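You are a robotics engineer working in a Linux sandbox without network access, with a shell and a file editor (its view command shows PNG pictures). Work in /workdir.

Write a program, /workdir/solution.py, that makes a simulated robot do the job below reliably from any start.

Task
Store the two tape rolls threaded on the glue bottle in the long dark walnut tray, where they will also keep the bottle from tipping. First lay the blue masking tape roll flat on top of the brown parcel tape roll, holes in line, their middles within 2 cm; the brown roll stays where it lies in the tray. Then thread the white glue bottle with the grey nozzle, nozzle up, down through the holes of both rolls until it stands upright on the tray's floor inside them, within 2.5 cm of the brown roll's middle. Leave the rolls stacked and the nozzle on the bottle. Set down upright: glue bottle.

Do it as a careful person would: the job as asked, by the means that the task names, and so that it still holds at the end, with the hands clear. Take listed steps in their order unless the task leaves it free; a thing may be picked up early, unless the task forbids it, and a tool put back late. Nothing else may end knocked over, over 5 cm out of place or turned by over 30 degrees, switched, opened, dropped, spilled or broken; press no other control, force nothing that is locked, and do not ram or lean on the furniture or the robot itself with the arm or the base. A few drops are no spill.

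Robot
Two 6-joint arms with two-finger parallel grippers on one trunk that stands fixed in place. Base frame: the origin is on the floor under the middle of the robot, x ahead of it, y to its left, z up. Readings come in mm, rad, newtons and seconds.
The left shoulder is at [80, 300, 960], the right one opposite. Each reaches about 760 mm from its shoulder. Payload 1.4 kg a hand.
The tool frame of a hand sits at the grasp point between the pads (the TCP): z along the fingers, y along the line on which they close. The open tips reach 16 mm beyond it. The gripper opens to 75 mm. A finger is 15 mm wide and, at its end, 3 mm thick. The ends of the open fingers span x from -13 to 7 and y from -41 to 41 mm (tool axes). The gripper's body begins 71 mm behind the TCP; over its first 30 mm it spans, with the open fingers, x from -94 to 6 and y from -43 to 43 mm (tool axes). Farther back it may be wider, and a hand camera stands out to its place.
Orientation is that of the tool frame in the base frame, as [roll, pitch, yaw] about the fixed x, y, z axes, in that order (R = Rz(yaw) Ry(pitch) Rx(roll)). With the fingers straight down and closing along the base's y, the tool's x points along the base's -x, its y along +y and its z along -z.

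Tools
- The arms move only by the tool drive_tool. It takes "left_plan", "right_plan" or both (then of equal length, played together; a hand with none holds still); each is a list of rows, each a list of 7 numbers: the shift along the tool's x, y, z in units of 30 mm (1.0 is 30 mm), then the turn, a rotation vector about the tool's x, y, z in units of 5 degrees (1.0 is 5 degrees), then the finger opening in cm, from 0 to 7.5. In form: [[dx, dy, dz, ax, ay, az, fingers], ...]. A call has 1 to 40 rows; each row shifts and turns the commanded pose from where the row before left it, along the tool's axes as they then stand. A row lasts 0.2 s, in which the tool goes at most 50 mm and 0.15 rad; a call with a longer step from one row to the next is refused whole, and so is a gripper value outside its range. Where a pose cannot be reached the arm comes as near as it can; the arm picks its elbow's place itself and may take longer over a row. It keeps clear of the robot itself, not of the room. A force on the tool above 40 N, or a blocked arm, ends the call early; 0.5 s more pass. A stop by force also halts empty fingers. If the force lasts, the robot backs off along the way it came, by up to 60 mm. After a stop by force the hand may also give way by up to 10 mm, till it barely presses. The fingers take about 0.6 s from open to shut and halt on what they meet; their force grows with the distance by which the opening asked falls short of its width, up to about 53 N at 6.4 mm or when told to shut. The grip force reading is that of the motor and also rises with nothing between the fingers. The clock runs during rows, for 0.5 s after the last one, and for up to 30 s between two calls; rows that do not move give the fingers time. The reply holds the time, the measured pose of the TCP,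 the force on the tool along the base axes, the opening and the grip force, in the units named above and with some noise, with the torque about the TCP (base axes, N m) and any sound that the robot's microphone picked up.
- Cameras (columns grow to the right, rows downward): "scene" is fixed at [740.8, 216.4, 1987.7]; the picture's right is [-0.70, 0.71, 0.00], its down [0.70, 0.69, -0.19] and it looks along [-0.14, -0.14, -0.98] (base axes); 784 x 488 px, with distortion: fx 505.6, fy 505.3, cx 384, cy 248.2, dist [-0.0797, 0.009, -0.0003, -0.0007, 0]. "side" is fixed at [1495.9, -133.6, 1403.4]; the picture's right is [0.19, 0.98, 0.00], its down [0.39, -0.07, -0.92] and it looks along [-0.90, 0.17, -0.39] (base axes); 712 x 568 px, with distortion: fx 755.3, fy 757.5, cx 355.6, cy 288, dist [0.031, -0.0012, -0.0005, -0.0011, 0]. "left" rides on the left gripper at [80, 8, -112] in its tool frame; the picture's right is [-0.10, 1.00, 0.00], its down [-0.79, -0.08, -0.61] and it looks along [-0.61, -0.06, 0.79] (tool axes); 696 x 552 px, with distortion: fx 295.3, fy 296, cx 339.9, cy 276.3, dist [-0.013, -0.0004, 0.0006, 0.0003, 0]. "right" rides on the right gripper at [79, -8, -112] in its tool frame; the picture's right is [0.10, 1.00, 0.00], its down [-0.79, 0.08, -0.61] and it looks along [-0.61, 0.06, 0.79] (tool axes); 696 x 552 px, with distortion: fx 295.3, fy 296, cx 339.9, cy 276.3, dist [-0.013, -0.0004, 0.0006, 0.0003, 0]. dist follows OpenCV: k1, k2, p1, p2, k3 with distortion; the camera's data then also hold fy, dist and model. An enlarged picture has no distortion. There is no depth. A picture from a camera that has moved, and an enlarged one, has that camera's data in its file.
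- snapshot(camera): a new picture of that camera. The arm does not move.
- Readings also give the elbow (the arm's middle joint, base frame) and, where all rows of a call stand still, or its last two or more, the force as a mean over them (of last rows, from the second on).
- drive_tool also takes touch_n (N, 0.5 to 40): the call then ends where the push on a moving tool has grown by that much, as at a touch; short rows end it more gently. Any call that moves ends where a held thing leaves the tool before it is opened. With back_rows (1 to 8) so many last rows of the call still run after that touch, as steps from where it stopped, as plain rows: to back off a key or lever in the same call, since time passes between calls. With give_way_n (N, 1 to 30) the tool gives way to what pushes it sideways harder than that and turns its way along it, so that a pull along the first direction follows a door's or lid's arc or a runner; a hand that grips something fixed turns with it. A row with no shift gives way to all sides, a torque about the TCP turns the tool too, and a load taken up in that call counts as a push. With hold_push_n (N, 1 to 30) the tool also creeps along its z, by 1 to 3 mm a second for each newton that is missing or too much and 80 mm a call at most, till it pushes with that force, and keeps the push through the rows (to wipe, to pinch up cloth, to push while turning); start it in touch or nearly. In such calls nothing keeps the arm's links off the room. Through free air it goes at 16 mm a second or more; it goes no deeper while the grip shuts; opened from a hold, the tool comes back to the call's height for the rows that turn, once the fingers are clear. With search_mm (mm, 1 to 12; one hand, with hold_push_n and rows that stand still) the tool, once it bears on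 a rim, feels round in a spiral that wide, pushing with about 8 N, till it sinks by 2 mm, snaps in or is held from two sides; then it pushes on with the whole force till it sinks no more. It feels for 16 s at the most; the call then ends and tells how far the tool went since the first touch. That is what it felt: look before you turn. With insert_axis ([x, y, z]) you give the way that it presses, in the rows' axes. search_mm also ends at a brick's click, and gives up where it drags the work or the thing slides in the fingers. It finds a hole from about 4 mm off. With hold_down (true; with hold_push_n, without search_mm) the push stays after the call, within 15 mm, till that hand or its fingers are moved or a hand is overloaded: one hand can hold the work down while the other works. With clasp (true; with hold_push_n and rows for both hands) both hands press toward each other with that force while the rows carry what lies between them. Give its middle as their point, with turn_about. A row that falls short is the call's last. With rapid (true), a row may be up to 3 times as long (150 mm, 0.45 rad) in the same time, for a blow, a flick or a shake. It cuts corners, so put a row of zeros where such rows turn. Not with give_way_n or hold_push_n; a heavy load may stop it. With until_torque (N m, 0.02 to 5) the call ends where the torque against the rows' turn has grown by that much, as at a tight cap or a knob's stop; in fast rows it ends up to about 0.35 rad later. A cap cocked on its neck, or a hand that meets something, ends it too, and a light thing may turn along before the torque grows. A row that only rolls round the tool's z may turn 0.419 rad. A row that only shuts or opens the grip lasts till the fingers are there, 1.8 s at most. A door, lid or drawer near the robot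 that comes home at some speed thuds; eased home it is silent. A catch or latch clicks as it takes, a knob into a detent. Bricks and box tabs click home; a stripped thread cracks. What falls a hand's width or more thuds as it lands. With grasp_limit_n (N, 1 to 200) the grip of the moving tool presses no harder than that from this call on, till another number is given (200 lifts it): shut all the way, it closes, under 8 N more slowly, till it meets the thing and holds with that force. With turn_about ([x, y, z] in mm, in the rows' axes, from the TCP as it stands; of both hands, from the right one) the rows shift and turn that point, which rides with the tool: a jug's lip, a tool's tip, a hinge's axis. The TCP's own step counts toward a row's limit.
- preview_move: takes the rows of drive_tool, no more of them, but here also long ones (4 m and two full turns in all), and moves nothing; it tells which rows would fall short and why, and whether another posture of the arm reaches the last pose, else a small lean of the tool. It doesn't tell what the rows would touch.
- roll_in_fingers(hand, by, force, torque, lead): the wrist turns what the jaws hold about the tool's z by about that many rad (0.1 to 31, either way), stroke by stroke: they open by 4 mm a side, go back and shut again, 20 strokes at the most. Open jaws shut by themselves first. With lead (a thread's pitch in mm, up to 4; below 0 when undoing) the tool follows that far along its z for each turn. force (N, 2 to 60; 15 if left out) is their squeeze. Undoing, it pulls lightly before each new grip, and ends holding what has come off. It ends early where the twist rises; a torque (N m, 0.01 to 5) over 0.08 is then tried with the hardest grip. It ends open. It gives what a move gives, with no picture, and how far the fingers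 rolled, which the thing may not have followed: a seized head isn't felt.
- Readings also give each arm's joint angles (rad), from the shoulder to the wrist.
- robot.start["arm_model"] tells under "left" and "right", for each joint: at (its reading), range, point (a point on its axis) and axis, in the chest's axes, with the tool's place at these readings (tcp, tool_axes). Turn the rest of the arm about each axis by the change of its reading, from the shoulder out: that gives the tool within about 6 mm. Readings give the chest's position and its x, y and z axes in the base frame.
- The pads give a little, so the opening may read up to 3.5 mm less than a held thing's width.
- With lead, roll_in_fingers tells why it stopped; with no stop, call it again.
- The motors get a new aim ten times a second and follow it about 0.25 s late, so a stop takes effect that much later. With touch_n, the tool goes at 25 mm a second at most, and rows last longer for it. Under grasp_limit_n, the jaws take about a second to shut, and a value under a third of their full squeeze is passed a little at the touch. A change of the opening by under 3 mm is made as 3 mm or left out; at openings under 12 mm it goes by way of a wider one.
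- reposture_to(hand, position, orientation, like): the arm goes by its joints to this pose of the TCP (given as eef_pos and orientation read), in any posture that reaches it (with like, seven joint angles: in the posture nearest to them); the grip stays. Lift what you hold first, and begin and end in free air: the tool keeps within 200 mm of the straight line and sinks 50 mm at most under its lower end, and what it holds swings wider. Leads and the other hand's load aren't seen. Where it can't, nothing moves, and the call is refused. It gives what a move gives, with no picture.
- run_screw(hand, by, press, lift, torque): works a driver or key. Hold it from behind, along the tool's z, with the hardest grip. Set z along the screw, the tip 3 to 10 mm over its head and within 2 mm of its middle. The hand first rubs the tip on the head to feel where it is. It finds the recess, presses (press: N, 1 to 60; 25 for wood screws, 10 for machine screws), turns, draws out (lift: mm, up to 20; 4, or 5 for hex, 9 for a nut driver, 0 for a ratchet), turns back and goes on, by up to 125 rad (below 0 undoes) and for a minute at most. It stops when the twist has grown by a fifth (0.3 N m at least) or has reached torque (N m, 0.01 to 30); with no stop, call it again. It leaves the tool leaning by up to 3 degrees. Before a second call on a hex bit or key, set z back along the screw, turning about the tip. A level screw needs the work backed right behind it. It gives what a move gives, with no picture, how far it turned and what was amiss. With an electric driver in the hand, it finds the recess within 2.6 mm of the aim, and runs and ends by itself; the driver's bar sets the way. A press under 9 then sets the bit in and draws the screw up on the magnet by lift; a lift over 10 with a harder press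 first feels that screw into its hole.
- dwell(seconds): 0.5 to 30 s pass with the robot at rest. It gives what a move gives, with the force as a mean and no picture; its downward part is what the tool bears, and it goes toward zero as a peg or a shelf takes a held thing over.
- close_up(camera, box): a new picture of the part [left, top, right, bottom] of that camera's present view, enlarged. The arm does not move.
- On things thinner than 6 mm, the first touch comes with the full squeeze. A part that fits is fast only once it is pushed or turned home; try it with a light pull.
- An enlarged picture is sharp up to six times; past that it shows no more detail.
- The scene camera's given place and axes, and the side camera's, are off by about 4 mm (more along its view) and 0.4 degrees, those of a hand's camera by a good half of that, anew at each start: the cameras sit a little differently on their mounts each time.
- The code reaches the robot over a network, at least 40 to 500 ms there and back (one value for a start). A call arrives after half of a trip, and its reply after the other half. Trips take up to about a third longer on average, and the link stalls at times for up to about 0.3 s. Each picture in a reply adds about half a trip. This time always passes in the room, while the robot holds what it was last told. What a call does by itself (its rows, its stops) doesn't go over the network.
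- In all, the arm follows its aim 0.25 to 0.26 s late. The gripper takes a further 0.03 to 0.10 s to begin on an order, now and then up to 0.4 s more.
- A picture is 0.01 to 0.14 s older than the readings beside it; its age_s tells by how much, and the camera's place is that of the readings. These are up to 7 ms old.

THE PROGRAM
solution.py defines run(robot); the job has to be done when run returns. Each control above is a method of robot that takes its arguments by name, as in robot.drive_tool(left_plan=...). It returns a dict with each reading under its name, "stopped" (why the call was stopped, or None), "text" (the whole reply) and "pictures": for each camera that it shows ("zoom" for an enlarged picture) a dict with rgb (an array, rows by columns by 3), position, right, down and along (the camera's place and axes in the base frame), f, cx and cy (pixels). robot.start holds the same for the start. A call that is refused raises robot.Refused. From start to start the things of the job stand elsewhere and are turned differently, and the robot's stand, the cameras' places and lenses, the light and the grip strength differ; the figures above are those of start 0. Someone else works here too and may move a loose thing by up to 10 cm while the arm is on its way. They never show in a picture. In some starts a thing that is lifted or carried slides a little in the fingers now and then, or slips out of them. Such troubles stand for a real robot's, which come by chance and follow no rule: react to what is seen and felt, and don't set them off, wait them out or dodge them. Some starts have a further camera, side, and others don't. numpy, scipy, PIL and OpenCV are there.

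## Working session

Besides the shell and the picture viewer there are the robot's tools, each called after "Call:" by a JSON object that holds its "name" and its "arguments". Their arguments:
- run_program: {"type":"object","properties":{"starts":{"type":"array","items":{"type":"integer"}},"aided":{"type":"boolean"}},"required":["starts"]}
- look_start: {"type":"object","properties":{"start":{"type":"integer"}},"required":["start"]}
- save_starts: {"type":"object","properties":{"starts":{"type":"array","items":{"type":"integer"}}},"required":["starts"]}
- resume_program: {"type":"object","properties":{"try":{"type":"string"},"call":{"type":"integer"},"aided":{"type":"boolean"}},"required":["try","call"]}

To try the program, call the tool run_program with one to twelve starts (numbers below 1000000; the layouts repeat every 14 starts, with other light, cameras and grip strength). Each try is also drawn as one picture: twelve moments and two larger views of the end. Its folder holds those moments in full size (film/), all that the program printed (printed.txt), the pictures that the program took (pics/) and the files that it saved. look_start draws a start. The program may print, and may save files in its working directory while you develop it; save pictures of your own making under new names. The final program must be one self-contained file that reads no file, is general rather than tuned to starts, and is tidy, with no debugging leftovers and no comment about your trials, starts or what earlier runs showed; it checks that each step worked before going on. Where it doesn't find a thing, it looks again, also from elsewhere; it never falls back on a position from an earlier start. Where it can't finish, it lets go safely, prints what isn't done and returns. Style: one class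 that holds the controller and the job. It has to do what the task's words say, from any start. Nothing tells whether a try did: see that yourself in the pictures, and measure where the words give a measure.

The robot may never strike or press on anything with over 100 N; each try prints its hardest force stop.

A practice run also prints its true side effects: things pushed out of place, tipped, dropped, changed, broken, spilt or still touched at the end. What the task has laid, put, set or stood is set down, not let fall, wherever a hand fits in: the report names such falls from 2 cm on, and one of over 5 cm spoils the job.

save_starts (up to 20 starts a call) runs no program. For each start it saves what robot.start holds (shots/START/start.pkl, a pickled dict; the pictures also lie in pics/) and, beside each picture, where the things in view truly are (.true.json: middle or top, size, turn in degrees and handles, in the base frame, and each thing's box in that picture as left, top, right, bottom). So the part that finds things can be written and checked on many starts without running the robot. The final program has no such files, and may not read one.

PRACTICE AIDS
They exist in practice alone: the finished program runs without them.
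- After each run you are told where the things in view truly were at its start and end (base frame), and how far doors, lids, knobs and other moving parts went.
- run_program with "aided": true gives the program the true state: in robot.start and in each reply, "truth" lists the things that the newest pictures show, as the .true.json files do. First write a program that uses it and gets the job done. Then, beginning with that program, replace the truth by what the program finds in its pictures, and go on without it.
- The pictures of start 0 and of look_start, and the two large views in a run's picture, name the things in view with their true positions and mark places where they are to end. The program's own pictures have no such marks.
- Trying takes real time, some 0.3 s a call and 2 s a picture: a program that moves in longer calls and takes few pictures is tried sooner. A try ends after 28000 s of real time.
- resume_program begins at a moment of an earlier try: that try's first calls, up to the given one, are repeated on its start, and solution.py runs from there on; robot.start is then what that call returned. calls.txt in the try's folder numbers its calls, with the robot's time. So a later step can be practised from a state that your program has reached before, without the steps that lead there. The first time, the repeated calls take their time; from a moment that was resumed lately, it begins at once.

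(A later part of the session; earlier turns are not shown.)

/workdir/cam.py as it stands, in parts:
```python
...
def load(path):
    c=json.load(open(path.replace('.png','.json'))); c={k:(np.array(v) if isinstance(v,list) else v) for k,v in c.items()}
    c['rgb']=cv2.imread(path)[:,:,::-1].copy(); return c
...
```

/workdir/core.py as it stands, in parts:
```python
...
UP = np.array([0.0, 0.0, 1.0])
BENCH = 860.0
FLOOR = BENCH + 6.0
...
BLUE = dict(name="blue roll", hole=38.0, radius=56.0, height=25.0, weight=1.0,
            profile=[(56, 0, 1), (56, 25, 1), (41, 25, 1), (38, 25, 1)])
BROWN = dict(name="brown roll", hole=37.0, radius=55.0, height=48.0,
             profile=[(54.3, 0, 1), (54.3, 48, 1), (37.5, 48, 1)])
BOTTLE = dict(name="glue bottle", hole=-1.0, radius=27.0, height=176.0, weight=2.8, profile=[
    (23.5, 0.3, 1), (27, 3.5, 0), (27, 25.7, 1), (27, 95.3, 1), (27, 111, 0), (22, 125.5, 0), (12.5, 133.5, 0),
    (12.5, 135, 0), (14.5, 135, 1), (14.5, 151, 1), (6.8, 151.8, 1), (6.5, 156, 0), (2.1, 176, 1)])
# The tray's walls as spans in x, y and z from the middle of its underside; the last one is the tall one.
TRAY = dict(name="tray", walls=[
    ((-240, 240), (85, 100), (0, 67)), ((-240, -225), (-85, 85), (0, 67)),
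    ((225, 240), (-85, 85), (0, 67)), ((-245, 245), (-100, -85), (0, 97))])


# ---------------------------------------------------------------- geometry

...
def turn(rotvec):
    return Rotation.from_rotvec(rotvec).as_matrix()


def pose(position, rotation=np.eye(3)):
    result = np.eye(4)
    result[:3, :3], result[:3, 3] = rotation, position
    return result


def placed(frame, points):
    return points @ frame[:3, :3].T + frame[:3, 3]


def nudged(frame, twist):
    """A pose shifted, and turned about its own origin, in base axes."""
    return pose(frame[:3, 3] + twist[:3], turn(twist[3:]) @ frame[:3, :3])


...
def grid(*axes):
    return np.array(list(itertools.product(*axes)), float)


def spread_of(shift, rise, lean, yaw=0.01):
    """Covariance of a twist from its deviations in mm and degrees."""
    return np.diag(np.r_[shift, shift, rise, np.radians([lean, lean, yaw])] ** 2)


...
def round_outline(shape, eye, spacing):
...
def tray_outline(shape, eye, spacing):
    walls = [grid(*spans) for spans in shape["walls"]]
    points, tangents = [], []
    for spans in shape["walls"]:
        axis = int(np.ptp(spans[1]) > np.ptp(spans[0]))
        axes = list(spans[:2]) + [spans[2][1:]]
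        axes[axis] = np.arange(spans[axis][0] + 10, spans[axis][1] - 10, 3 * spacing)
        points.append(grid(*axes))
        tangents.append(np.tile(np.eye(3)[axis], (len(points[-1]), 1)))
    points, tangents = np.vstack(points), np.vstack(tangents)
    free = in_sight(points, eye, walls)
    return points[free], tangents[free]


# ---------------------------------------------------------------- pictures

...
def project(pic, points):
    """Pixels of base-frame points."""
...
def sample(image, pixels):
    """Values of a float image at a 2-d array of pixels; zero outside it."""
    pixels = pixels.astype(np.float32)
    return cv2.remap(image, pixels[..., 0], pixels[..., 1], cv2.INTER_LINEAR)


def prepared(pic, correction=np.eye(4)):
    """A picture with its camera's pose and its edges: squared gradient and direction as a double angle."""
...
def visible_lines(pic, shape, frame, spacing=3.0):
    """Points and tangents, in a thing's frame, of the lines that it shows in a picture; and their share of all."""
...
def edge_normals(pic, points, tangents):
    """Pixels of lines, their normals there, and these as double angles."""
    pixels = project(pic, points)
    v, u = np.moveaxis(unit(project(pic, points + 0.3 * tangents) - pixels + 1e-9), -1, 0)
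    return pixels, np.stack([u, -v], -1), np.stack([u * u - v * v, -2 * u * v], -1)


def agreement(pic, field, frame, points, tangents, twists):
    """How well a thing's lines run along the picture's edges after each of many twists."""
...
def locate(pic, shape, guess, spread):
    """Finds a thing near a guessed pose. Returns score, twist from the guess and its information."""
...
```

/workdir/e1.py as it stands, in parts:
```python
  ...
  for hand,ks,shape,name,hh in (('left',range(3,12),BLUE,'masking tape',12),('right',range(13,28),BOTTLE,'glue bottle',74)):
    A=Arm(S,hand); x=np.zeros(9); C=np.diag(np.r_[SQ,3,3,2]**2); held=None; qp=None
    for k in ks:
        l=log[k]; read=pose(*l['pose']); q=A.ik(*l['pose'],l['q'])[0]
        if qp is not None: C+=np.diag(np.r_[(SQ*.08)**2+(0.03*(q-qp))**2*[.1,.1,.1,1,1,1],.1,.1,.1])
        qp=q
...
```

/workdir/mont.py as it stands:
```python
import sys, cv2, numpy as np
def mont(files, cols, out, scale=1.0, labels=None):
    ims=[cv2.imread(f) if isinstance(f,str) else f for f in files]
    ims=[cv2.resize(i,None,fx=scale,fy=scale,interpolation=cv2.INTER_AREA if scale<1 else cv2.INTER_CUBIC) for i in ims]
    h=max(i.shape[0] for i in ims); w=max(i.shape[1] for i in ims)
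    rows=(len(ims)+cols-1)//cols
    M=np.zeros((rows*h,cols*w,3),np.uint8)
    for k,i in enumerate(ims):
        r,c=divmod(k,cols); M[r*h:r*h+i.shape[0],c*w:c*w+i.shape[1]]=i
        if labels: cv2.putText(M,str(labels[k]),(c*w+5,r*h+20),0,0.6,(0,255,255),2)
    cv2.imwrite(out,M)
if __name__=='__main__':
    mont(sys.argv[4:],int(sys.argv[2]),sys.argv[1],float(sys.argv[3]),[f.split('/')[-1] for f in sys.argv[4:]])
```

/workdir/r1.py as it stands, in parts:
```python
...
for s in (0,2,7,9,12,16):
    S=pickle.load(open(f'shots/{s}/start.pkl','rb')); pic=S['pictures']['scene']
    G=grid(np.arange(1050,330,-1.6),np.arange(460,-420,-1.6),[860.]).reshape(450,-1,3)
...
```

```bash
cd /workdir && sed -i 's/np.r_\[SQ,3,3,2\]/np.r_[SQ,8,8,6]/; s/,\.1,\.1,\.1\])$/,.5,.5,.5])/' e1.py && python3 e1.py > e1.txt; sed 's/np.float64//g' e1.txt | awk '$2>=13' | cut -c1-170
```

```text
0 13 hover  sc 0.49 innov [-7.7  9.2 18.3] [ 4.4 -2.5  1. ] err [-7.7  9.2 18.4] [ 4.4 -2.5  1. ] dq [ 0.2 -0.4 -0.2 -2.9 -1.1  2.5] [-9.5  0.   2.6]
0 14 hover2 sc 0.51 innov [-1.2 -2.3  0.3] [-0.1 -0.   0.7] err [-8.8  6.9 19.3] [ 4.2 -2.6  1.6] dq [ 0.1 -0.4 -0.1 -3.  -1.9  2.3] [-10.8  -2.8   2.5]
0 15 hover3 sc 0.54 innov [-1.3 -2.  -1.8] [-0.1  0.   0.7] err [-9.9  4.9 18.2] [ 4.  -2.6  2.3] dq [-0.1 -0.3 -0.1 -3.1 -2.7  2.1] [-12.3  -5.7   2. ]
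0 16 at     sc 0.62 innov [-1.1  0.6  0.5] [ 0.1 -0.2  0.2] err [-10.9   5.6  18.7] [ 4.1 -2.8  2.5] dq [-0.  -0.3 -0.  -3.5 -2.9  2.1] [-13.3  -5.9   2.1]
0 17 shut   sc 0.72    slide [-1.7 -0.1  0. ] [-2.9  0.9] pred-true [-0.8  0.5 -0.1] [1.7 0.8]
0 18 lift0  sc 0.69    slide [ 0.1 -0.1  0.2] [0. 0.] pred-true [-0.5  0.2  0.8] [1.4 0.4]
0 19 lift   sc 0.76    slide [0.  0.  0.1] [ 0.  -0.2] pred-true [ 1.1 -1.7 -0.3] [ 0.8 -0.1]
0 20 over   sc 0.78    slide [0.3 0.8 2.2] [-0.  -0.1] pred-true [ 2.9 -1.7  1.7] [1.  0.5]
0 21 over2  sc 0.79    slide [ 0.4 -1.7 -2.2] [0.1 0.1] pred-true [ 3.8 -2.2  5. ] [ 0.5 -0. ]
0 22 in     sc 0.73    slide [-1.3  1.1 -0.5] [-0.2  0.1] pred-true [2.5 0.9 4.5] [ 0.6 -0. ]
0 23 in2    sc 0.58    slide [ 0.5 -0.9  0. ] [-0.1  0.1] pred-true [3.5 0.8 4.6] [1.  0.5]
0 24 down   sc 0.52    slide [-2.1 -1.2  0.7] [-0.7  1.1] pred-true [3.9 0.1 3. ] [0.5 0.4]
0 25 open   sc 0.44 innov [-3.2 -0.3 -3.1] [-0.2  0.4  0.3] err [-17.    4.7  16.6] [ 4.1 -1.6  2.9] dq [ 0.2 -0.2 -0.  -3.1 -3.   2.2] [-14.6  -8.5   1.5]
0 26 up     sc 0.54 innov [ 0.1 -0.7 -2. ] [-0.2  0.2 -0.1] err [-17.7   3.5  14.9] [ 3.8 -1.5  2.8] dq [ 0.2 -0.1  0.  -3.  -2.8  2.1] [-14.6  -8.9   1.1]
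0 27 away   sc 0.55 innov [ 0.3 -0.5  0.4] [ 0.  -0.  -0.4] err [-17.4   2.7  14.8] [ 4.  -1.4  2.4] dq [ 0.2 -0.2 -0.  -2.9 -2.4  2.2] [-14.6  -8.6   1.1]
8 13 hover  sc 0.51 innov [-5.9  2.5 15.5] [ 2.4 -2.2  0.1] err [-5.9  2.5 15.5] [ 2.4 -2.2  0.1] dq [ 0.1 -0.4 -0.1 -2.1 -0.3  1.3] [-8.3 -1.1  3.2]
8 14 hover2 sc 0.54 innov [-0.8 -2.8 -0.7] [ 0.  -0.   0.8] err [-6.5 -0.3 15.2] [ 2.3 -2.2  1. ] dq [-0.1 -0.3 -0.1 -2.3 -1.3  1.2] [-9.2 -5.   2.9]
8 15 hover3 sc 0.52 innov [-1.9  1.9 -0.3] [-0.   0.1 -1. ] err [-8.3  1.4 15.3] [ 2.2 -2.2  0. ] dq [ 0.1 -0.3 -0.  -2.2 -0.2  1.4] [-10.7  -1.9   3.1]
8 16 at     sc 0.49 innov [-0.7 -0.2  0.3] [-0.  0. -0.] err [-8.8  1.2 15.6] [ 2.2 -2.1 -0. ] dq [ 0.1 -0.3  0.  -2.3 -0.1  1.4] [-11.3  -1.8   4.1]
8 17 shut   sc 0.56    slide [-1.1  1.4  0.1] [-1.   0.7] pred-true [0.1 0.6 0.3] [1.4 0.1]
8 18 lift0  sc 0.59    slide [-0.2  0.2 -0.1] [0. 0.] pred-true [0.8 1.  1. ] [0.5 0.3]
8 19 lift   sc 0.60    slide [-0.3 -0.6 -0. ] [-0.  0.] pred-true [-0.3  0.4  1.5] [1.  0.6]
8 20 over   sc 0.62    slide [-0.5  0.3  0. ] [-0.   0.2] pred-true [ 1.  -0.9  3.7] [0.5 0.3]
8 21 over2  sc 0.61    slide [0.6 0.1 0.3] [ 0.  -0.1] pred-true [ 1.3 -0.1  2.9] [0.6 0.5]
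8 22 in     sc 0.57    slide [ 0.  -0.2 -2.2] [-0.1  0.1] pred-true [0.8 0.3 3.4] [0.6 0.8]
8 23 in2    sc 0.48    slide [-1.3 -0.2  1.6] [-0.1  0.3] pred-true [0.8 0.2 3.2] [0.6 0.2]
8 24 down   sc 0.34    slide [-0.6  0.   0.1] [-0.2  0.6] pred-true [0.  1.5 2.1] [ 1.  -0.1]
8 25 open   sc 0.43 innov [2.3 1.6 1.8] [ 0.3 -0.2 -0.1] err [-7.5  3.2 18.1] [ 2.9 -1.8 -0.1] dq [-0.1 -0.3  0.  -2.6 -0.1  1.6] [-10.    0.8   4.5]
8 26 up     sc 0.03 innov [ 0.2 -0.4  0.1] [-0.1 -0.  -0.1] err [-8.1  2.3 18.3] [ 2.8 -1.8 -0.1] dq [-0.1 -0.3  0.  -2.6 -0.1  1.5] [-9.9  0.7  4.4]
8 27 away   sc 0.56 innov [-0.2 -0.  -3.1] [-0.2  0.4  0.1] err [-8.8  2.2 14.6] [ 2.7 -1.4 -0. ] dq [-0.1 -0.2  0.2 -2.4 -0.2  1.5] [-9.7  0.7  4.1]
2 13 hover  sc 0.56 innov [-3.6 -0.2 -5. ] [ 2.2  1.2 -0.4] err [-3.6 -0.2 -5. ] [ 2.2  1.2 -0.4] dq [-0.   0.1  0.1  0.7 -0.1  2.6] [-2.1 -1.5 -1.1]
2 14 hover2 sc 0.67 innov [-0.8  1.9  0. ] [ 0.  -0.1 -0.7] err [-4.4  1.7 -5. ] [ 2.2  1.  -1.2] dq [0.1 0.  0.1 0.6 0.8 2.7] [-2.9  1.3 -1.6]
2 15 hover3 sc 0.63 innov [-0.7  1.5  0.8] [ 0.1 -0.1 -0.8] err [-5.2  3.5 -4.3] [ 2.4  0.9 -2. ] dq [ 0.3 -0.   0.1  0.6  1.8  3. ] [-3.7  3.9 -1.9]
2 16 at     sc 0.63 innov [ 0.4 -1.4  0.5] [-0.  -0.1 -0.1] err [-4.7  2.2 -3.8] [ 2.4  0.8 -2. ] dq [ 0.2 -0.   0.1  0.4  1.8  2.9] [-3.6  3.2 -1.9]
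2 17 shut   sc 0.48    slide [1.1 3.5 2.1] [ 0.3 -0.3] pred-true [ 0.6 -0.1 -0.2] [ 0.4 -0. ]
2 18 lift0  sc 0.50    slide [ 1.2  0.2 -0.1] [ 0.2 -0.7] pred-true [ 0.5 -0.4  2.5] [ 0.4 -0. ]
2 19 lift   sc 0.54    slide [1.  0.3 0.3] [ 0.  -0.3] pred-true [0.  1.8 1.8] [-0.  -0.4]
2 20 over   sc 0.59    slide [-0.9 -0.2 -0.2] [-0.   0.1] pred-true [0.5 2.3 3.3] [-0.8  0. ]
2 21 over2  sc 0.58    slide [-0.6  1.  -0.3] [ 0.  -0.1] pred-true [1.3 1.  3.7] [-0.8 -0.4]
2 22 in     sc 0.40    slide [ 0.4 -1.2 -0.4] [0.1 0.1] pred-true [ 1.7 -0.3  3.6] [-0.7 -0.3]
2 23 in2    sc 0.27    slide [-1.1 -0.3 -0.1] [-0.2  0.4] pred-true [ 1.6 -0.6  2.7] [-0.3 -0.1]
2 24 down   sc 0.14    slide [ 0.5 -0.5  2. ] [-1.5  1.1] pred-true [2.2 2.8 1.8] [0.7 1. ]
2 25 open   sc 0.22 innov [1.  0.1 0.7] [ 0.  -0.2 -0.1] err [-3.4  2.5 -3.2] [ 2.2  1.3 -2.1] dq [ 0.2 -0.   0.1  0.3  1.9  2.9] [-3.2  4.  -1.8]
2 26 up     sc 0.61 innov [-0.5 -1.8 -4.8] [-0.4  0.5 -0.2] err [-3.9  0.7 -8. ] [ 1.9  1.8 -2.2] dq [ 0.2 -0.1  0.2  0.9  2.1  2.8] [-3.1  3.1 -3.8]
2 27 away   sc 0.60 innov [-0.1  0.2  1. ] [ 0.1 -0.1  0.2] err [-3.9  0.5 -7.2] [ 2.   1.7 -2. ] dq [ 0.2 -0.1  0.2  0.8  1.9  2.8] [-3.1  2.9 -3.8]
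11 13 hover  sc 0.55 innov [ 9.  -4.6 -4.6] [-4.2  0.2  0. ] err [ 9.  -4.6 -4.6] [-4.2  0.2  0. ] dq [-0.1  0.2 -0.   0.8  0.6 -3.9] [ 8.9  1.1 -0.4]
11 14 hover2 sc 0.68 innov [-0.3  3.1  1.9] [-0.   0.3 -1.2] err [ 8.7 -1.6 -3. ] [-4.2  0.6 -1.2] dq [ 0.2  0.  -0.1  1.3  2.1 -3.6] [9.4 5.6 1.1]
11 15 hover3 sc 0.65 innov [ 0.  -0.3  0.4] [0.1 0.  0.2] err [ 8.6 -1.7 -2.6] [-4.1  0.6 -1. ] dq [ 0.1 -0.  -0.2  1.4  1.8 -3.6] [9.4 5.1 1.1]
11 16 at     sc 0.60 innov [ 0.4 -1.4  0.3] [-0.1  0.  -0.1] err [ 9.  -3.1 -2.3] [-4.2  0.6 -1.1] dq [ 0.1 -0.  -0.2  1.4  1.9 -3.6] [9.7 4.4 1.3]
11 17 shut   sc 0.62    slide [ 0.4 -2.6 -0.1] [-1.5 -0.4] pred-true [0.3 0.  0.3] [-0.5  0.2]
11 18 lift0  sc 0.66    slide [-0.  -1.  -0.3] [-0.5 -0.3] pred-true [-0.8  1.   3. ] [-0.2 -0.3]
11 19 lift   sc 0.67    slide [ 0.2 -0.3  0.3] [-0. -0.] pred-true [-0.4  1.1  2.4] [-0.2 -0.7]
11 20 over   sc 0.72    slide [0.1 0.4 0.1] [-0.2  0.1] pred-true [ 0.5 -0.7  2.5] [-0.5  0. ]
11 21 over2  sc 0.70    slide [-0.4  1.1  0.4] [ 0.1 -0.2] pred-true [-0.9 -0.3  3.1] [-0.3 -0.4]
11 22 in     sc 0.56    slide [-0.7 -1.3  6.3] [-0.3  0.7] pred-true [ 0.6 -1.9 10.3] [-0.2  0.1]
11 23 in2    sc 0.31    slide [-0.7  1.6 -3.4] [1.4 0.1] pred-true [ 0.3 -1.9  6.6] [ 0.  -1.4]
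11 24 down   sc 0.03    slide [ 0.  -1.8 -1.4] [ 1.8 -0.1] pred-true [-0.7 -4.9  2.7] [ 0.1 -3.9]
11 25 open   sc 0.03 innov [-0.8  3.8 -8.1] [-0.2  0.7  0.2] err [ 10.1   0.9 -10.5] [-4.4  0.2 -0.9] dq [ 0.1  0.3 -0.   1.7  1.7 -3.5] [ 9.9  8.1 -0.5]
11 26 up     sc 0.11 innov [ 1.4 -0.1  3.6] [ 0.1 -0.5 -0.2] err [12.1  1.1 -6.9] [-4.3 -0.3 -1.3] dq [ 0.   0.3 -0.1  1.3  1.8 -3.6] [10.1  8.8  0.5]
11 27 away   sc 0.57 innov [ 0.3 -0.7  1.3] [ 0.  -0.2 -0.5] err [12.7  0.4 -5.1] [-4.3 -0.4 -1.9] dq [ 0.1  0.2 -0.2  1.3  2.4 -3.6] [10.   9.1  0.6]
```

```bash
cd /workdir
cat > e2.py <<'E'
from core import *
import pickle,json
from mont import mont
np.set_printoptions(precision=1,suppress=True,linewidth=200)
def overlay(pic,shape,frame,k=1,col=(0,255,255),im=None,sp=1.5):
    if im is None: im=cv2.resize(pic['rgb'][:,:,::-1],None,fx=k,fy=k,interpolation=cv2.INTER_CUBIC)
    P,_,_=visible_lines(pic,shape,frame,sp)
    for p in (project(pic,placed(frame,P))+.5)*k-.5: cv2.circle(im,tuple((p*8).astype(int)),7,col,-1,cv2.LINE_AA,3)
    return im
if __name__=='__main__':
  ims=[]
  for r in (0,8,2,11):
    log,_=pickle.load(open(f'runs/005_start{r}/log.pkl','rb'))
    l=log[0]; pic=prepared(l['scene']); c=np.array(l['truth']['walnut tray']['centre']); g=pose([c[0],c[1],860])
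    sc,tw,inf=locate(pic,TRAY,g,spread_of(6,.5,.1,.5)); print(sc,tw[:3],np.degrees(tw[3:]))
    b=pose(np.array(l['truth']['parcel tape roll']['centre'])-24*UP); print('  ',locate(pic,BROWN,b,spread_of(6,.5,.1))[1][:3])
    ims.append(overlay(pic,TRAY,nudged(g,tw)))
  mont(ims,2,'view/a.png',1)
E
python3 e2.py
```

```text
0.7925179425981421 [-0.2  1.8  0. ] [-0.   0.  -0.2]
   [ 5.3  2.2 -0.1]
0.7028553496223255 [-8.   1.7 -0. ] [-0.  -0.  -0.1]
   [-4.9  1.1 -0. ]
0.7542366918073558 [-3.8  9.3  0. ] [-0.  -0.  -0.3]
   [-0.1  9.2 -0. ]
0.6790767847022193 [ 0.1  3.1 -0. ] [ 0.  -0.  -0.1]
   [ 5.   2.8 -0. ]
```

View /workdir/view/a.png

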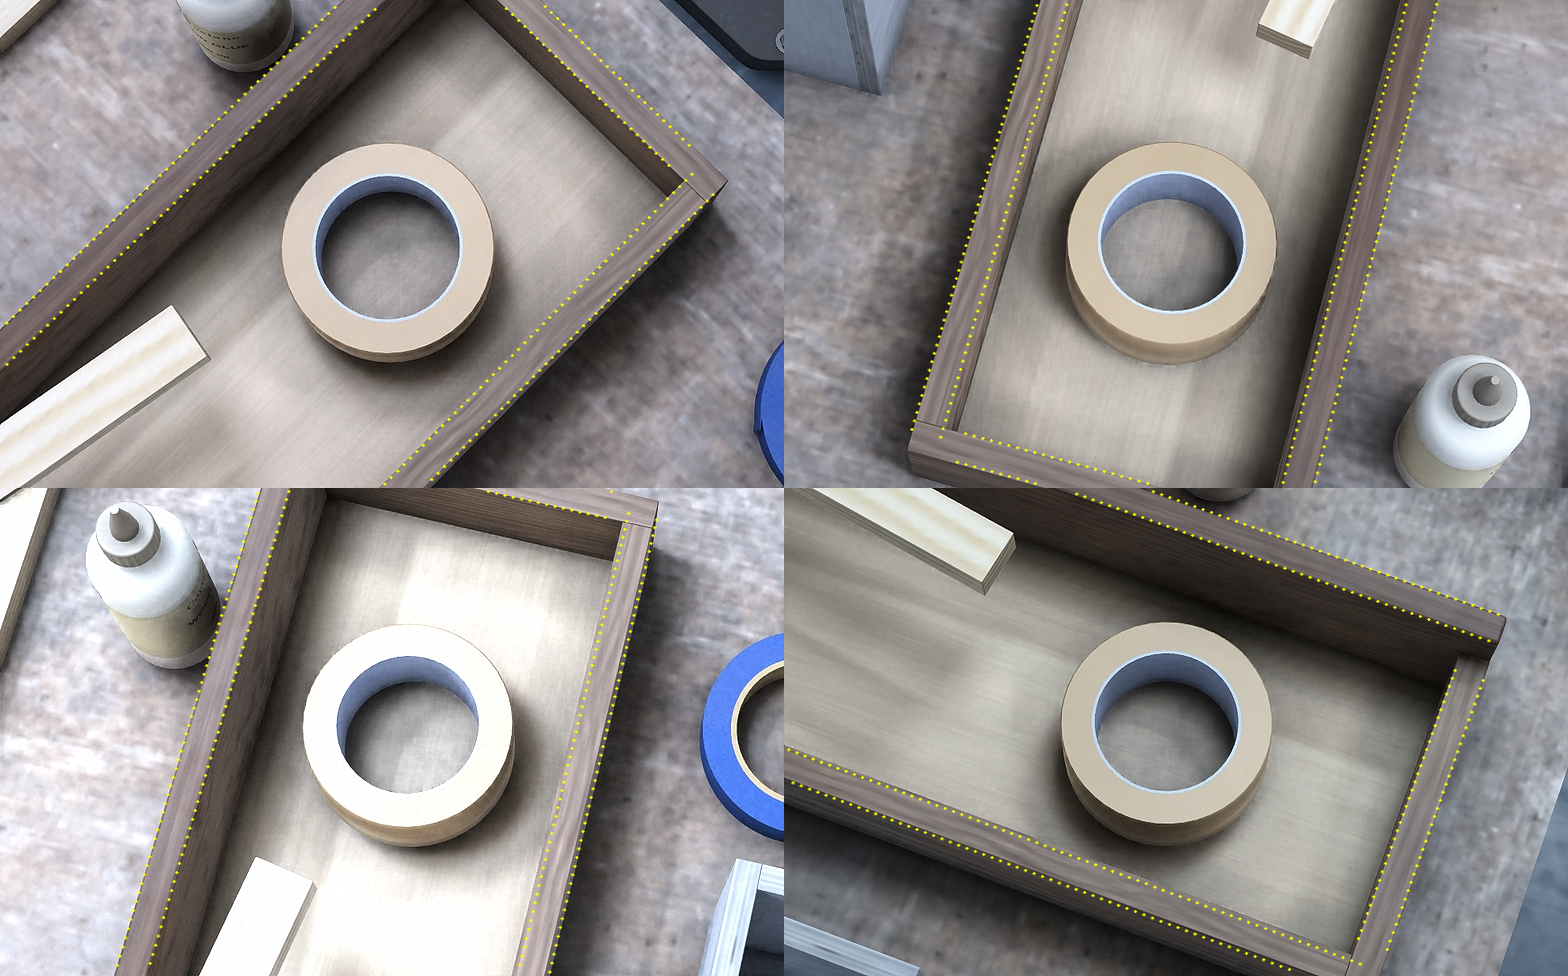

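```bash
cd /workdir && cat > e3.py <<'E'
from e2 import *
pics=[]
for r in (0,8,2,11):
    log,_=pickle.load(open(f'runs/005_start{r}/log.pkl','rb'))
    for k in (0,):
        l=log[k]; pic=prepared(l['scene']); c=np.array(l['truth']['walnut tray']['centre'])
        b=pose(np.array(l['truth']['parcel tape roll']['centre'])-24*UP); tw=locate(pic,BROWN,b,spread_of(6,.01,.01))[1]
        pics.append((pic,np.r_[c[:2]+tw[:2],860]))
for s in range(20):
    S=pickle.load(open(f'shots/{s}/start.pkl','rb')); T={t['name']:t for t in json.load(open(f'shots/{s}/pics/000_scene.true.json'))['things']}
    pic=prepared(S['pictures']['scene']); c=np.array(T['walnut tray']['centre']); b=pose(np.array(T['parcel tape roll']['centre'])-24*UP)
    tw=locate(pic,BROWN,b,spread_of(6,.01,.01))[1]; pics.append((pic,np.r_[c[:2]+tw[:2],860]))
ims=[]
for name,axis,rng,lat in (('left',0,(-200,-20),np.arange(70,115,.5)),('right',0,(-200,-20),np.arange(-115,-70,.5)),('front',1,(-60,60),np.arange(-260,-215,.5)),('back',1,(-10,60),np.arange(215,260,.5))):
    zs=np.arange(110,-10,-.5); acc=np.zeros((len(zs),len(lat)))
    for pic,o in pics:
        for t in np.linspace(*rng,25):
            G=np.zeros((len(zs),len(lat),3)); G[...,axis]=t; G[...,1-axis]=lat; G[...,2]=zs[:,None]; G+=o
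            px,n,w=edge_normals(pic,G,np.eye(3)[axis]); acc+=np.sqrt(np.maximum((sample(pic['edges'],px)*w).sum(-1),0))
    acc=acc/acc.max(); im=cv2.applyColorMap(cv2.resize((acc*255).astype(np.uint8),None,fx=4,fy=4),cv2.COLORMAP_JET)
    from scipy.ndimage import maximum_filter
    pk=np.argwhere((acc==maximum_filter(acc,9))&(acc>.45)); print(name,[(lat[j],zs[i],round(acc[i,j],2)) for i,j in pk].__repr__().replace('np.float64',''))
    ims.append(im)
mont(ims,4,'view/a.png',.7)
E
python3 e3.py
```

```text
left [((102.5), (87.5), (0.59)), ((99.5), (70.5), (1.0)), ((103.5), (33.0), (0.55)), ((104.0), (27.5), (0.56)), ((90.0), (19.0), (0.47)), ((83.0), (9.5), (0.92)), ((100.0), (2.5), (0.56)), ((86.0), (-2.0), (0.93)), ((98.0), (-9.5), (0.55))]
right [((-84.5), (97.5), (1.0)), ((-99.5), (96.5), (0.72)), ((-94.5), (70.0), (0.5)), ((-95.5), (67.5), (0.5)), ((-94.0), (54.0), (0.46)), ((-104.0), (44.5), (0.53)), ((-82.5), (36.5), (0.56)), ((-102.0), (16.5), (0.74)), ((-83.5), (6.0), (0.56)), ((-71.5), (-1.5), (0.56))]
front [((-229.5), (69.0), (0.95)), ((-239.0), (35.0), (0.64)), ((-246.5), (9.0), (0.58)), ((-231.5), (-5.0), (1.0))]
back [((238.0), (110.0), (0.72)), ((240.5), (96.5), (0.72)), ((252.5), (78.5), (0.68)), ((243.5), (74.0), (1.0)), ((228.0), (73.0), (0.51)), ((258.0), (67.5), (0.7)), ((227.0), (11.5), (0.68)), ((256.0), (7.0), (0.54))]
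```

View /workdir/view/a.png

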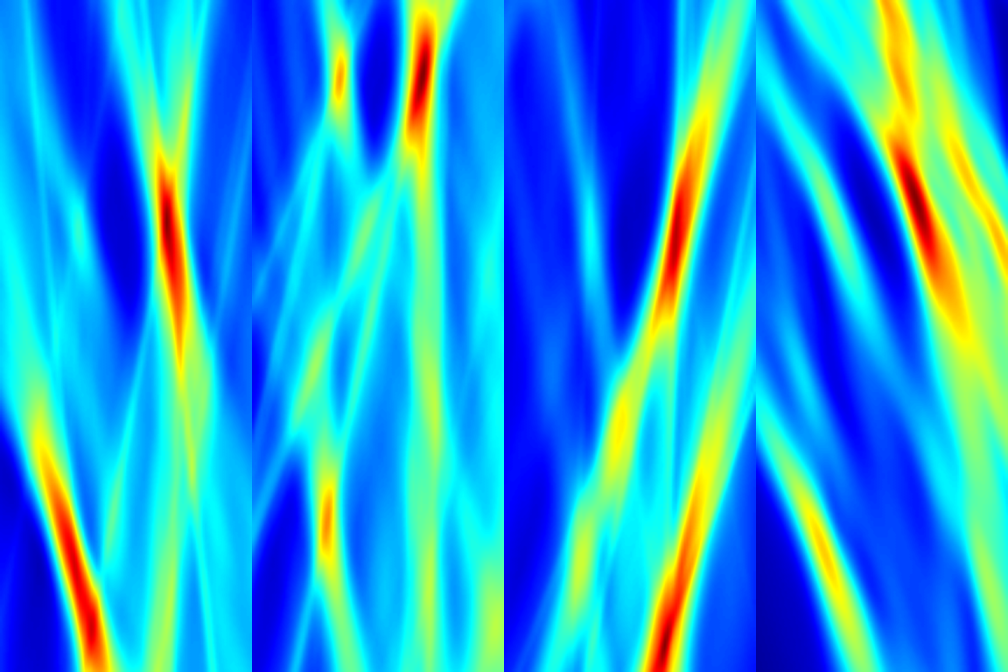

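```bash
cd /workdir && python3 - <<'E'
s=open('core.py').read()
a=s.index('TRAY = dict'); b=s.index('# ------')
s=s[:a]+'''TRAY = dict(name="tray", walls=[
    ((-245, 245), (84.5, 100), (6, 70)), ((-245, -229.5), (-84.5, 84.5), (6, 70)),
    ((229.5, 245), (-84.5, 84.5), (6, 70)), ((-245, 245), (-100, -84.5), (6, 97))])


'''+s[b:]
s=s.replace("        axes = list(spans[:2]) + [spans[2][1:]]\n","        axes = list(spans)\n")
s+='''

def sweep(pic, shape, level, rotation=np.eye(3)):
    """The likeliest poses of a thing anywhere within reach on a level, best first."""
    steps = np.arange(-50, 50, 2.5)
    shifts = np.pad(grid(steps, steps), ((0, 0), (0, 4)))
    found = []
    for x, y in grid(range(450, 901, 100), range(-550, 551, 100)):
        frame = pose([x, y, level], rotation)
        points, tangents = round_outline(shape, placed(np.linalg.inv(frame), pic["pose"][:3, 3]), 6.0)
        scores = agreement(pic, "sharp", frame, points, tangents, shifts)
        found.append((scores.max(), nudged(frame, shifts[scores.argmax()])))
    return sorted(found, key=lambda entry: -entry[0])
'''
open('core.py','w').write(s)
E
cat > e4.py <<'E'
from e2 import *
import time
for s in range(20):
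    S=pickle.load(open(f'shots/{s}/start.pkl','rb')); T={t['name']:t for t in json.load(open(f'shots/{s}/pics/000_scene.true.json'))['things']}
    pic=prepared(S['pictures']['scene']); out=''; t0=time.time()
    for shape,name,lv in ((BLUE,'masking tape',BENCH),(BROWN,'parcel tape roll',FLOOR),(BOTTLE,'glue bottle',BENCH)):
        F=sweep(pic,shape,lv); c=np.array(T[name]['centre'])[:2]
        d=[np.linalg.norm(f[1][:2,3]-c) for f in F]; i=int(np.argmax(np.array(d)<14)); w=[f for f,dd in zip(F,d) if dd>30][0]
        out+=' | %s rank %d sc %.2f wrong %.2f %s'%(name[:4],i if d[i]<14 else -1,F[i][0],w[0],w[1][:2,3].round())
    print(s,out,'%.1fs'%(time.time()-t0))
E
python3 e4.py
```

```text
0  | mask rank 1 sc 0.81 wrong 0.84 [662.  80.] | parc rank 0 sc 0.87 wrong 0.79 [552. 318.] | glue rank 0 sc 0.43 wrong 0.40 [560. 320.] 2.5s
1  | mask rank 0 sc 0.93 wrong 0.80 [668.  35.] | parc rank 0 sc 0.83 wrong 0.80 [560. 240.] | glue rank 0 sc 0.68 wrong 0.36 [655.  10.] 2.4s
2  | mask rank 0 sc 0.92 wrong 0.80 [650.  35.] | parc rank 1 sc 0.80 wrong 0.87 [615. 242.] | glue rank 1 sc 0.39 wrong 0.44 [635. 248.] 2.4s
3  | mask rank 0 sc 0.93 wrong 0.79 [660.  35.] | parc rank 0 sc 0.81 wrong 0.81 [540. 250.] | glue rank 0 sc 0.75 wrong 0.47 [665.  25.] 2.5s
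4  | mask rank 3 sc 0.45 wrong 0.77 [662. 108.] | parc rank -1 sc 0.84 wrong 0.76 [580. 300.] | glue rank -1 sc 0.70 wrong 0.27 [562.  62.] 2.6s
5  | mask rank 0 sc 0.89 wrong 0.79 [652.  40.] | parc rank 0 sc 0.82 wrong 0.73 [512. 225.] | glue rank 0 sc 0.67 wrong 0.32 [675.  15.] 2.6s
6  | mask rank 0 sc 0.94 wrong 0.84 [658.  45.] | parc rank 0 sc 0.86 wrong 0.86 [572. 258.] | glue rank 0 sc 0.54 wrong 0.49 [648.  42.] 2.6s
7  | mask rank 0 sc 0.93 wrong 0.83 [658.  38.] | parc rank 1 sc 0.85 wrong 0.86 [545. 228.] | glue rank 0 sc 0.62 wrong 0.46 [655.  25.] 2.7s
8  | mask rank 1 sc 0.63 wrong 0.82 [660.  35.] | parc rank 0 sc 0.82 wrong 0.57 [590. 302.] | glue rank 0 sc 0.53 wrong 0.40 [632.  38.] 2.6s
9  | mask rank 0 sc 0.94 wrong 0.86 [660.  32.] | parc rank 1 sc 0.85 wrong 0.88 [580. 275.] | glue rank 0 sc 0.43 wrong 0.41 [595. 270.] 2.5s
10  | mask rank 0 sc 0.94 wrong 0.81 [648.  95.] | parc rank 1 sc 0.82 wrong 0.82 [585. 275.] | glue rank 0 sc 0.75 wrong 0.41 [655.  88.] 2.6s
11  | mask rank 0 sc 0.92 wrong 0.80 [665.  28.] | parc rank 1 sc 0.80 wrong 0.93 [582. 268.] | glue rank 1 sc 0.42 wrong 0.47 [590. 280.] 2.5s
12  | mask rank 0 sc 0.92 wrong 0.80 [660.  70.] | parc rank 3 sc 0.80 wrong 0.92 [598. 298.] | glue rank 0 sc 0.50 wrong 0.37 [600. 310.] 2.5s
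13  | mask rank 1 sc 0.74 wrong 0.81 [668.  42.] | parc rank 0 sc 0.84 wrong 0.59 [532. 262.] | glue rank 0 sc 0.60 wrong 0.33 [640.  15.] 2.6s
14  | mask rank 0 sc 0.92 wrong 0.78 [655.  95.] | parc rank 0 sc 0.81 wrong 0.76 [550. 302.] | glue rank 0 sc 0.69 wrong 0.27 [675.  72.] 2.7s
15  | mask rank 0 sc 0.93 wrong 0.82 [670.  35.] | parc rank 0 sc 0.84 wrong 0.78 [550. 248.] | glue rank 0 sc 0.53 wrong 0.34 [635.  28.] 2.5s
16  | mask rank 0 sc 0.93 wrong 0.82 [662.  30.] | parc rank 1 sc 0.84 wrong 0.86 [612. 222.] | glue rank 0 sc 0.70 wrong 0.51 [672.  25.] 2.5s
17  | mask rank 0 sc 0.93 wrong 0.81 [658.  38.] | parc rank 0 sc 0.80 wrong 0.78 [548. 250.] | glue rank 0 sc 0.67 wrong 0.37 [678.  20.] 2.6s
18  | mask rank 0 sc 0.94 wrong 0.83 [652.  90.] | parc rank 0 sc 0.85 wrong 0.83 [582. 295.] | glue rank 0 sc 0.63 wrong 0.36 [665.  85.] 2.6s
19  | mask rank 1 sc 0.75 wrong 0.84 [670.  32.] | parc rank 0 sc 0.85 wrong 0.69 [505. 230.] | glue rank 0 sc 0.52 wrong 0.40 [645.  28.] 2.5s
```

```bash
cd /workdir && cat > e5.py <<'E'
from e2 import *
import time
def tint(pic,frame,shape):
    a=np.arange(0,6.28,.2); ring=np.c_[48*np.cos(a),48*np.sin(a),shape['height']+0*a]
    r,g,b=sample(pic['rgb'].astype(np.float32),project(pic,placed(frame,ring))[None])[0].T
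    return np.percentile((b-(r+g)/2)/(b+(r+g)/2+15),70)
for s in range(20):
    S=pickle.load(open(f'shots/{s}/start.pkl','rb')); T={t['name']:t for t in json.load(open(f'shots/{s}/pics/000_scene.true.json'))['things']}
    pic=prepared(S['pictures']['scene']); out=''; t0=time.time()
    for shape,name,lv in ((BLUE,'masking tape',BENCH),(BROWN,'parcel tape roll',FLOOR),(BOTTLE,'glue bottle',BENCH)):
        g=pose(np.r_[T[name]['centre'][:2],lv]); sc,tw,_=locate(pic,shape,g,spread_of(10,.1,.1))
        out+=' | %.2f %5.1f %5.1f'%(sc,*tw[:2])+(' tint %.2f'%tint(pic,nudged(g,tw),shape) if shape is not BOTTLE else '')
        if shape is BROWN: brown=nudged(g,tw)
    t0=time.time(); best=[]
    shifts=grid(np.arange(-175,176,5),np.arange(-30,31,5))
    for yaw in np.radians(np.arange(0,360,2)):
        R=turn(yaw*UP); f=pose(brown[:3,3]*[1,1,0]+BENCH*UP,R)
        P,Tn=tray_outline(TRAY,placed(np.linalg.inv(f),pic['pose'][:3,3]),8.)
        tw=np.pad(shifts@R[:,:2].T,((0,0),(0,3))); sc=agreement(pic,'sharp',f,P,Tn,tw); best.append((sc.max(),yaw,nudged(f,tw[sc.argmax()])))
    best.sort(key=lambda b:-b[0]); f=best[0][2]
    for flip in (0,np.pi):
        g=nudged(f,np.r_[0,0,0,flip*UP]); sc,tw,_=locate(pic,TRAY,g,spread_of(4,.1,.1,1)); g=nudged(g,tw)
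        out+=' | tray %.2f'%sc+str((g[:2,3]-brown[:2,3]).round(1))+'%.1f'%np.degrees(np.arctan2(g[1,0],g[0,0]))
    print(s,out,'%.1fs'%(time.time()-t0))
E
python3 e5.py
```

```text
0  | 0.81   5.8   2.9 tint 0.40 | 0.87   5.3   0.8 tint -0.05 | 0.42   4.0   0.2 | tray 0.79[100.6  -0.2]-0.2 | tray 0.70[100.7  16.4]-180.0 2.2s
1  | 0.94   5.7  -4.5 tint 0.44 | 0.86   5.0  -3.5 tint -0.07 | 0.73   5.1  -3.0 | tray 0.71[100.3  -0.3]0.0 | tray 0.55[100.4  -0.3]-179.9 2.2s
2  | 0.93   1.3   7.8 tint 0.39 | 0.80  -0.3   8.0 tint -0.05 | 0.39  -1.1   9.2 | tray 0.76[101.5  -0.7]-0.3 | tray 0.65[101.6  -0.1]179.6 2.1s
3  | 0.93   0.7  -3.6 tint 0.44 | 0.82  -0.5  -3.5 tint -0.07 | 0.81  -0.4  -2.9 | tray 0.74[101.   -0.7]-0.2 | tray 0.64[99.4 -0. ]179.9 2.1s
4  | 0.93   1.6  16.1 tint 0.45 | 0.83   1.7  15.0 tint -0.07 | 0.74   2.4  14.9 | tray 0.72[99.8  0.3]0.1 | tray 0.51[99.7  0.4]-179.9 2.0s
5  | 0.89  -0.4   0.3 tint 0.44 | 0.81  -0.7   0.1 tint -0.09 | 0.71  -1.5   1.1 | tray 0.75[100.6  -0.6]-0.2 | tray 0.57[100.7  -0.6]179.8 2.1s
6  | 0.95  -2.1   9.2 tint 0.43 | 0.87  -3.4   9.0 tint -0.08 | 0.59  -3.7   9.3 | tray 0.71[99.  14.7]-0.2 | tray 0.62[98.8  9.3]179.8 2.0s
7  | 0.94  -3.6   1.2 tint 0.42 | 0.86  -2.8   0.9 tint -0.08 | 0.65  -1.2  -0.2 | tray 0.77[100.4  -0.6]0.1 | tray 0.65[100.4  -0.7]-179.8 2.1s
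8  | 0.63  -3.8   1.9 tint 0.41 | 0.82  -5.0   2.3 tint -0.08 | 0.55  -4.7   3.1 | tray 0.76[99.7 13.9]-0.3 | tray 0.73[99.8 11.7]179.8 2.0s
9  | 0.94   5.6   2.0 tint 0.40 | 0.86   6.5   0.8 tint -0.08 | 0.43   5.5  -0.2 | tray 0.79[100.2  -0.2]0.1 | tray 0.75[100.2  12.2]-180.0 2.2s
10  | 0.94 -10.8   6.5 tint 0.42 | 0.83  -9.8   6.3 tint -0.08 | 0.78  -9.3   6.3 | tray 0.74[99.9 -0.2]-0.0 | tray 0.63[100.1   0.3]-180.0 2.2s
11  | 0.94   4.6   2.2 tint 0.37 | 0.82   5.1   2.4 tint -0.05 | 0.43   5.6   2.4 | tray 0.78[99.3  0.4]0.1 | tray 0.68[99.2  5.1]-179.9 2.3s
12  | 0.93  -3.2  -2.6 tint 0.35 | 0.83  -1.4  -2.5 tint -0.06 | 0.53  -0.5  -3.3 | tray 0.78[99.5  0.8]0.4 | tray 0.68[99.5  5.7]-179.6 2.3s
13  | 0.74   2.0   1.6 tint 0.42 | 0.85   1.7   1.0 tint -0.09 | 0.63   2.0   0.6 | tray 0.71[100.   -0.3]-0.0 | tray 0.54[100.4  -0.4]-180.0 2.2s
14  | 0.93   1.9   3.2 tint 0.44 | 0.81   2.1   3.0 tint -0.08 | 0.73   2.3   3.7 | tray 0.70[101.2   0.3]0.1 | tray 0.52[101.2   0.2]-179.9 2.3s
15  | 0.93   0.8   0.3 tint 0.43 | 0.85   1.7  -0.2 tint -0.10 | 0.57   2.6  -1.0 | tray 0.75[99.5  0.2]0.3 | tray 0.65[99.5  0.1]-179.8 2.3s
16  | 0.94   4.2  -7.1 tint 0.44 | 0.84   4.1  -4.5 tint -0.05 | 0.73   6.2  -4.3 | tray 0.73[114.3  15. ]0.2 | tray 0.65[114.4   9.2]-179.6 2.2s
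17  | 0.93   3.4  -1.6 tint 0.44 | 0.83   3.4  -1.1 tint -0.09 | 0.71   3.0  -0.6 | tray 0.83[99.8 -0.7]-0.1 | tray 0.68[100.1  -0.8]180.0 2.1s
18  | 0.94  -1.3   3.8 tint 0.43 | 0.85   0.4   2.3 tint -0.08 | 0.68   0.2   1.1 | tray 0.77[100.3   0.1]0.2 | tray 0.65[99.5  0.3]-179.9 2.1s
19  | 0.76   2.6  -2.7 tint 0.43 | 0.86   4.7  -1.3 tint -0.07 | 0.54   6.7  -1.4 | tray 0.80[100.2   0.7]0.6 | tray 0.73[100.   11.7]-179.6 2.1s
```

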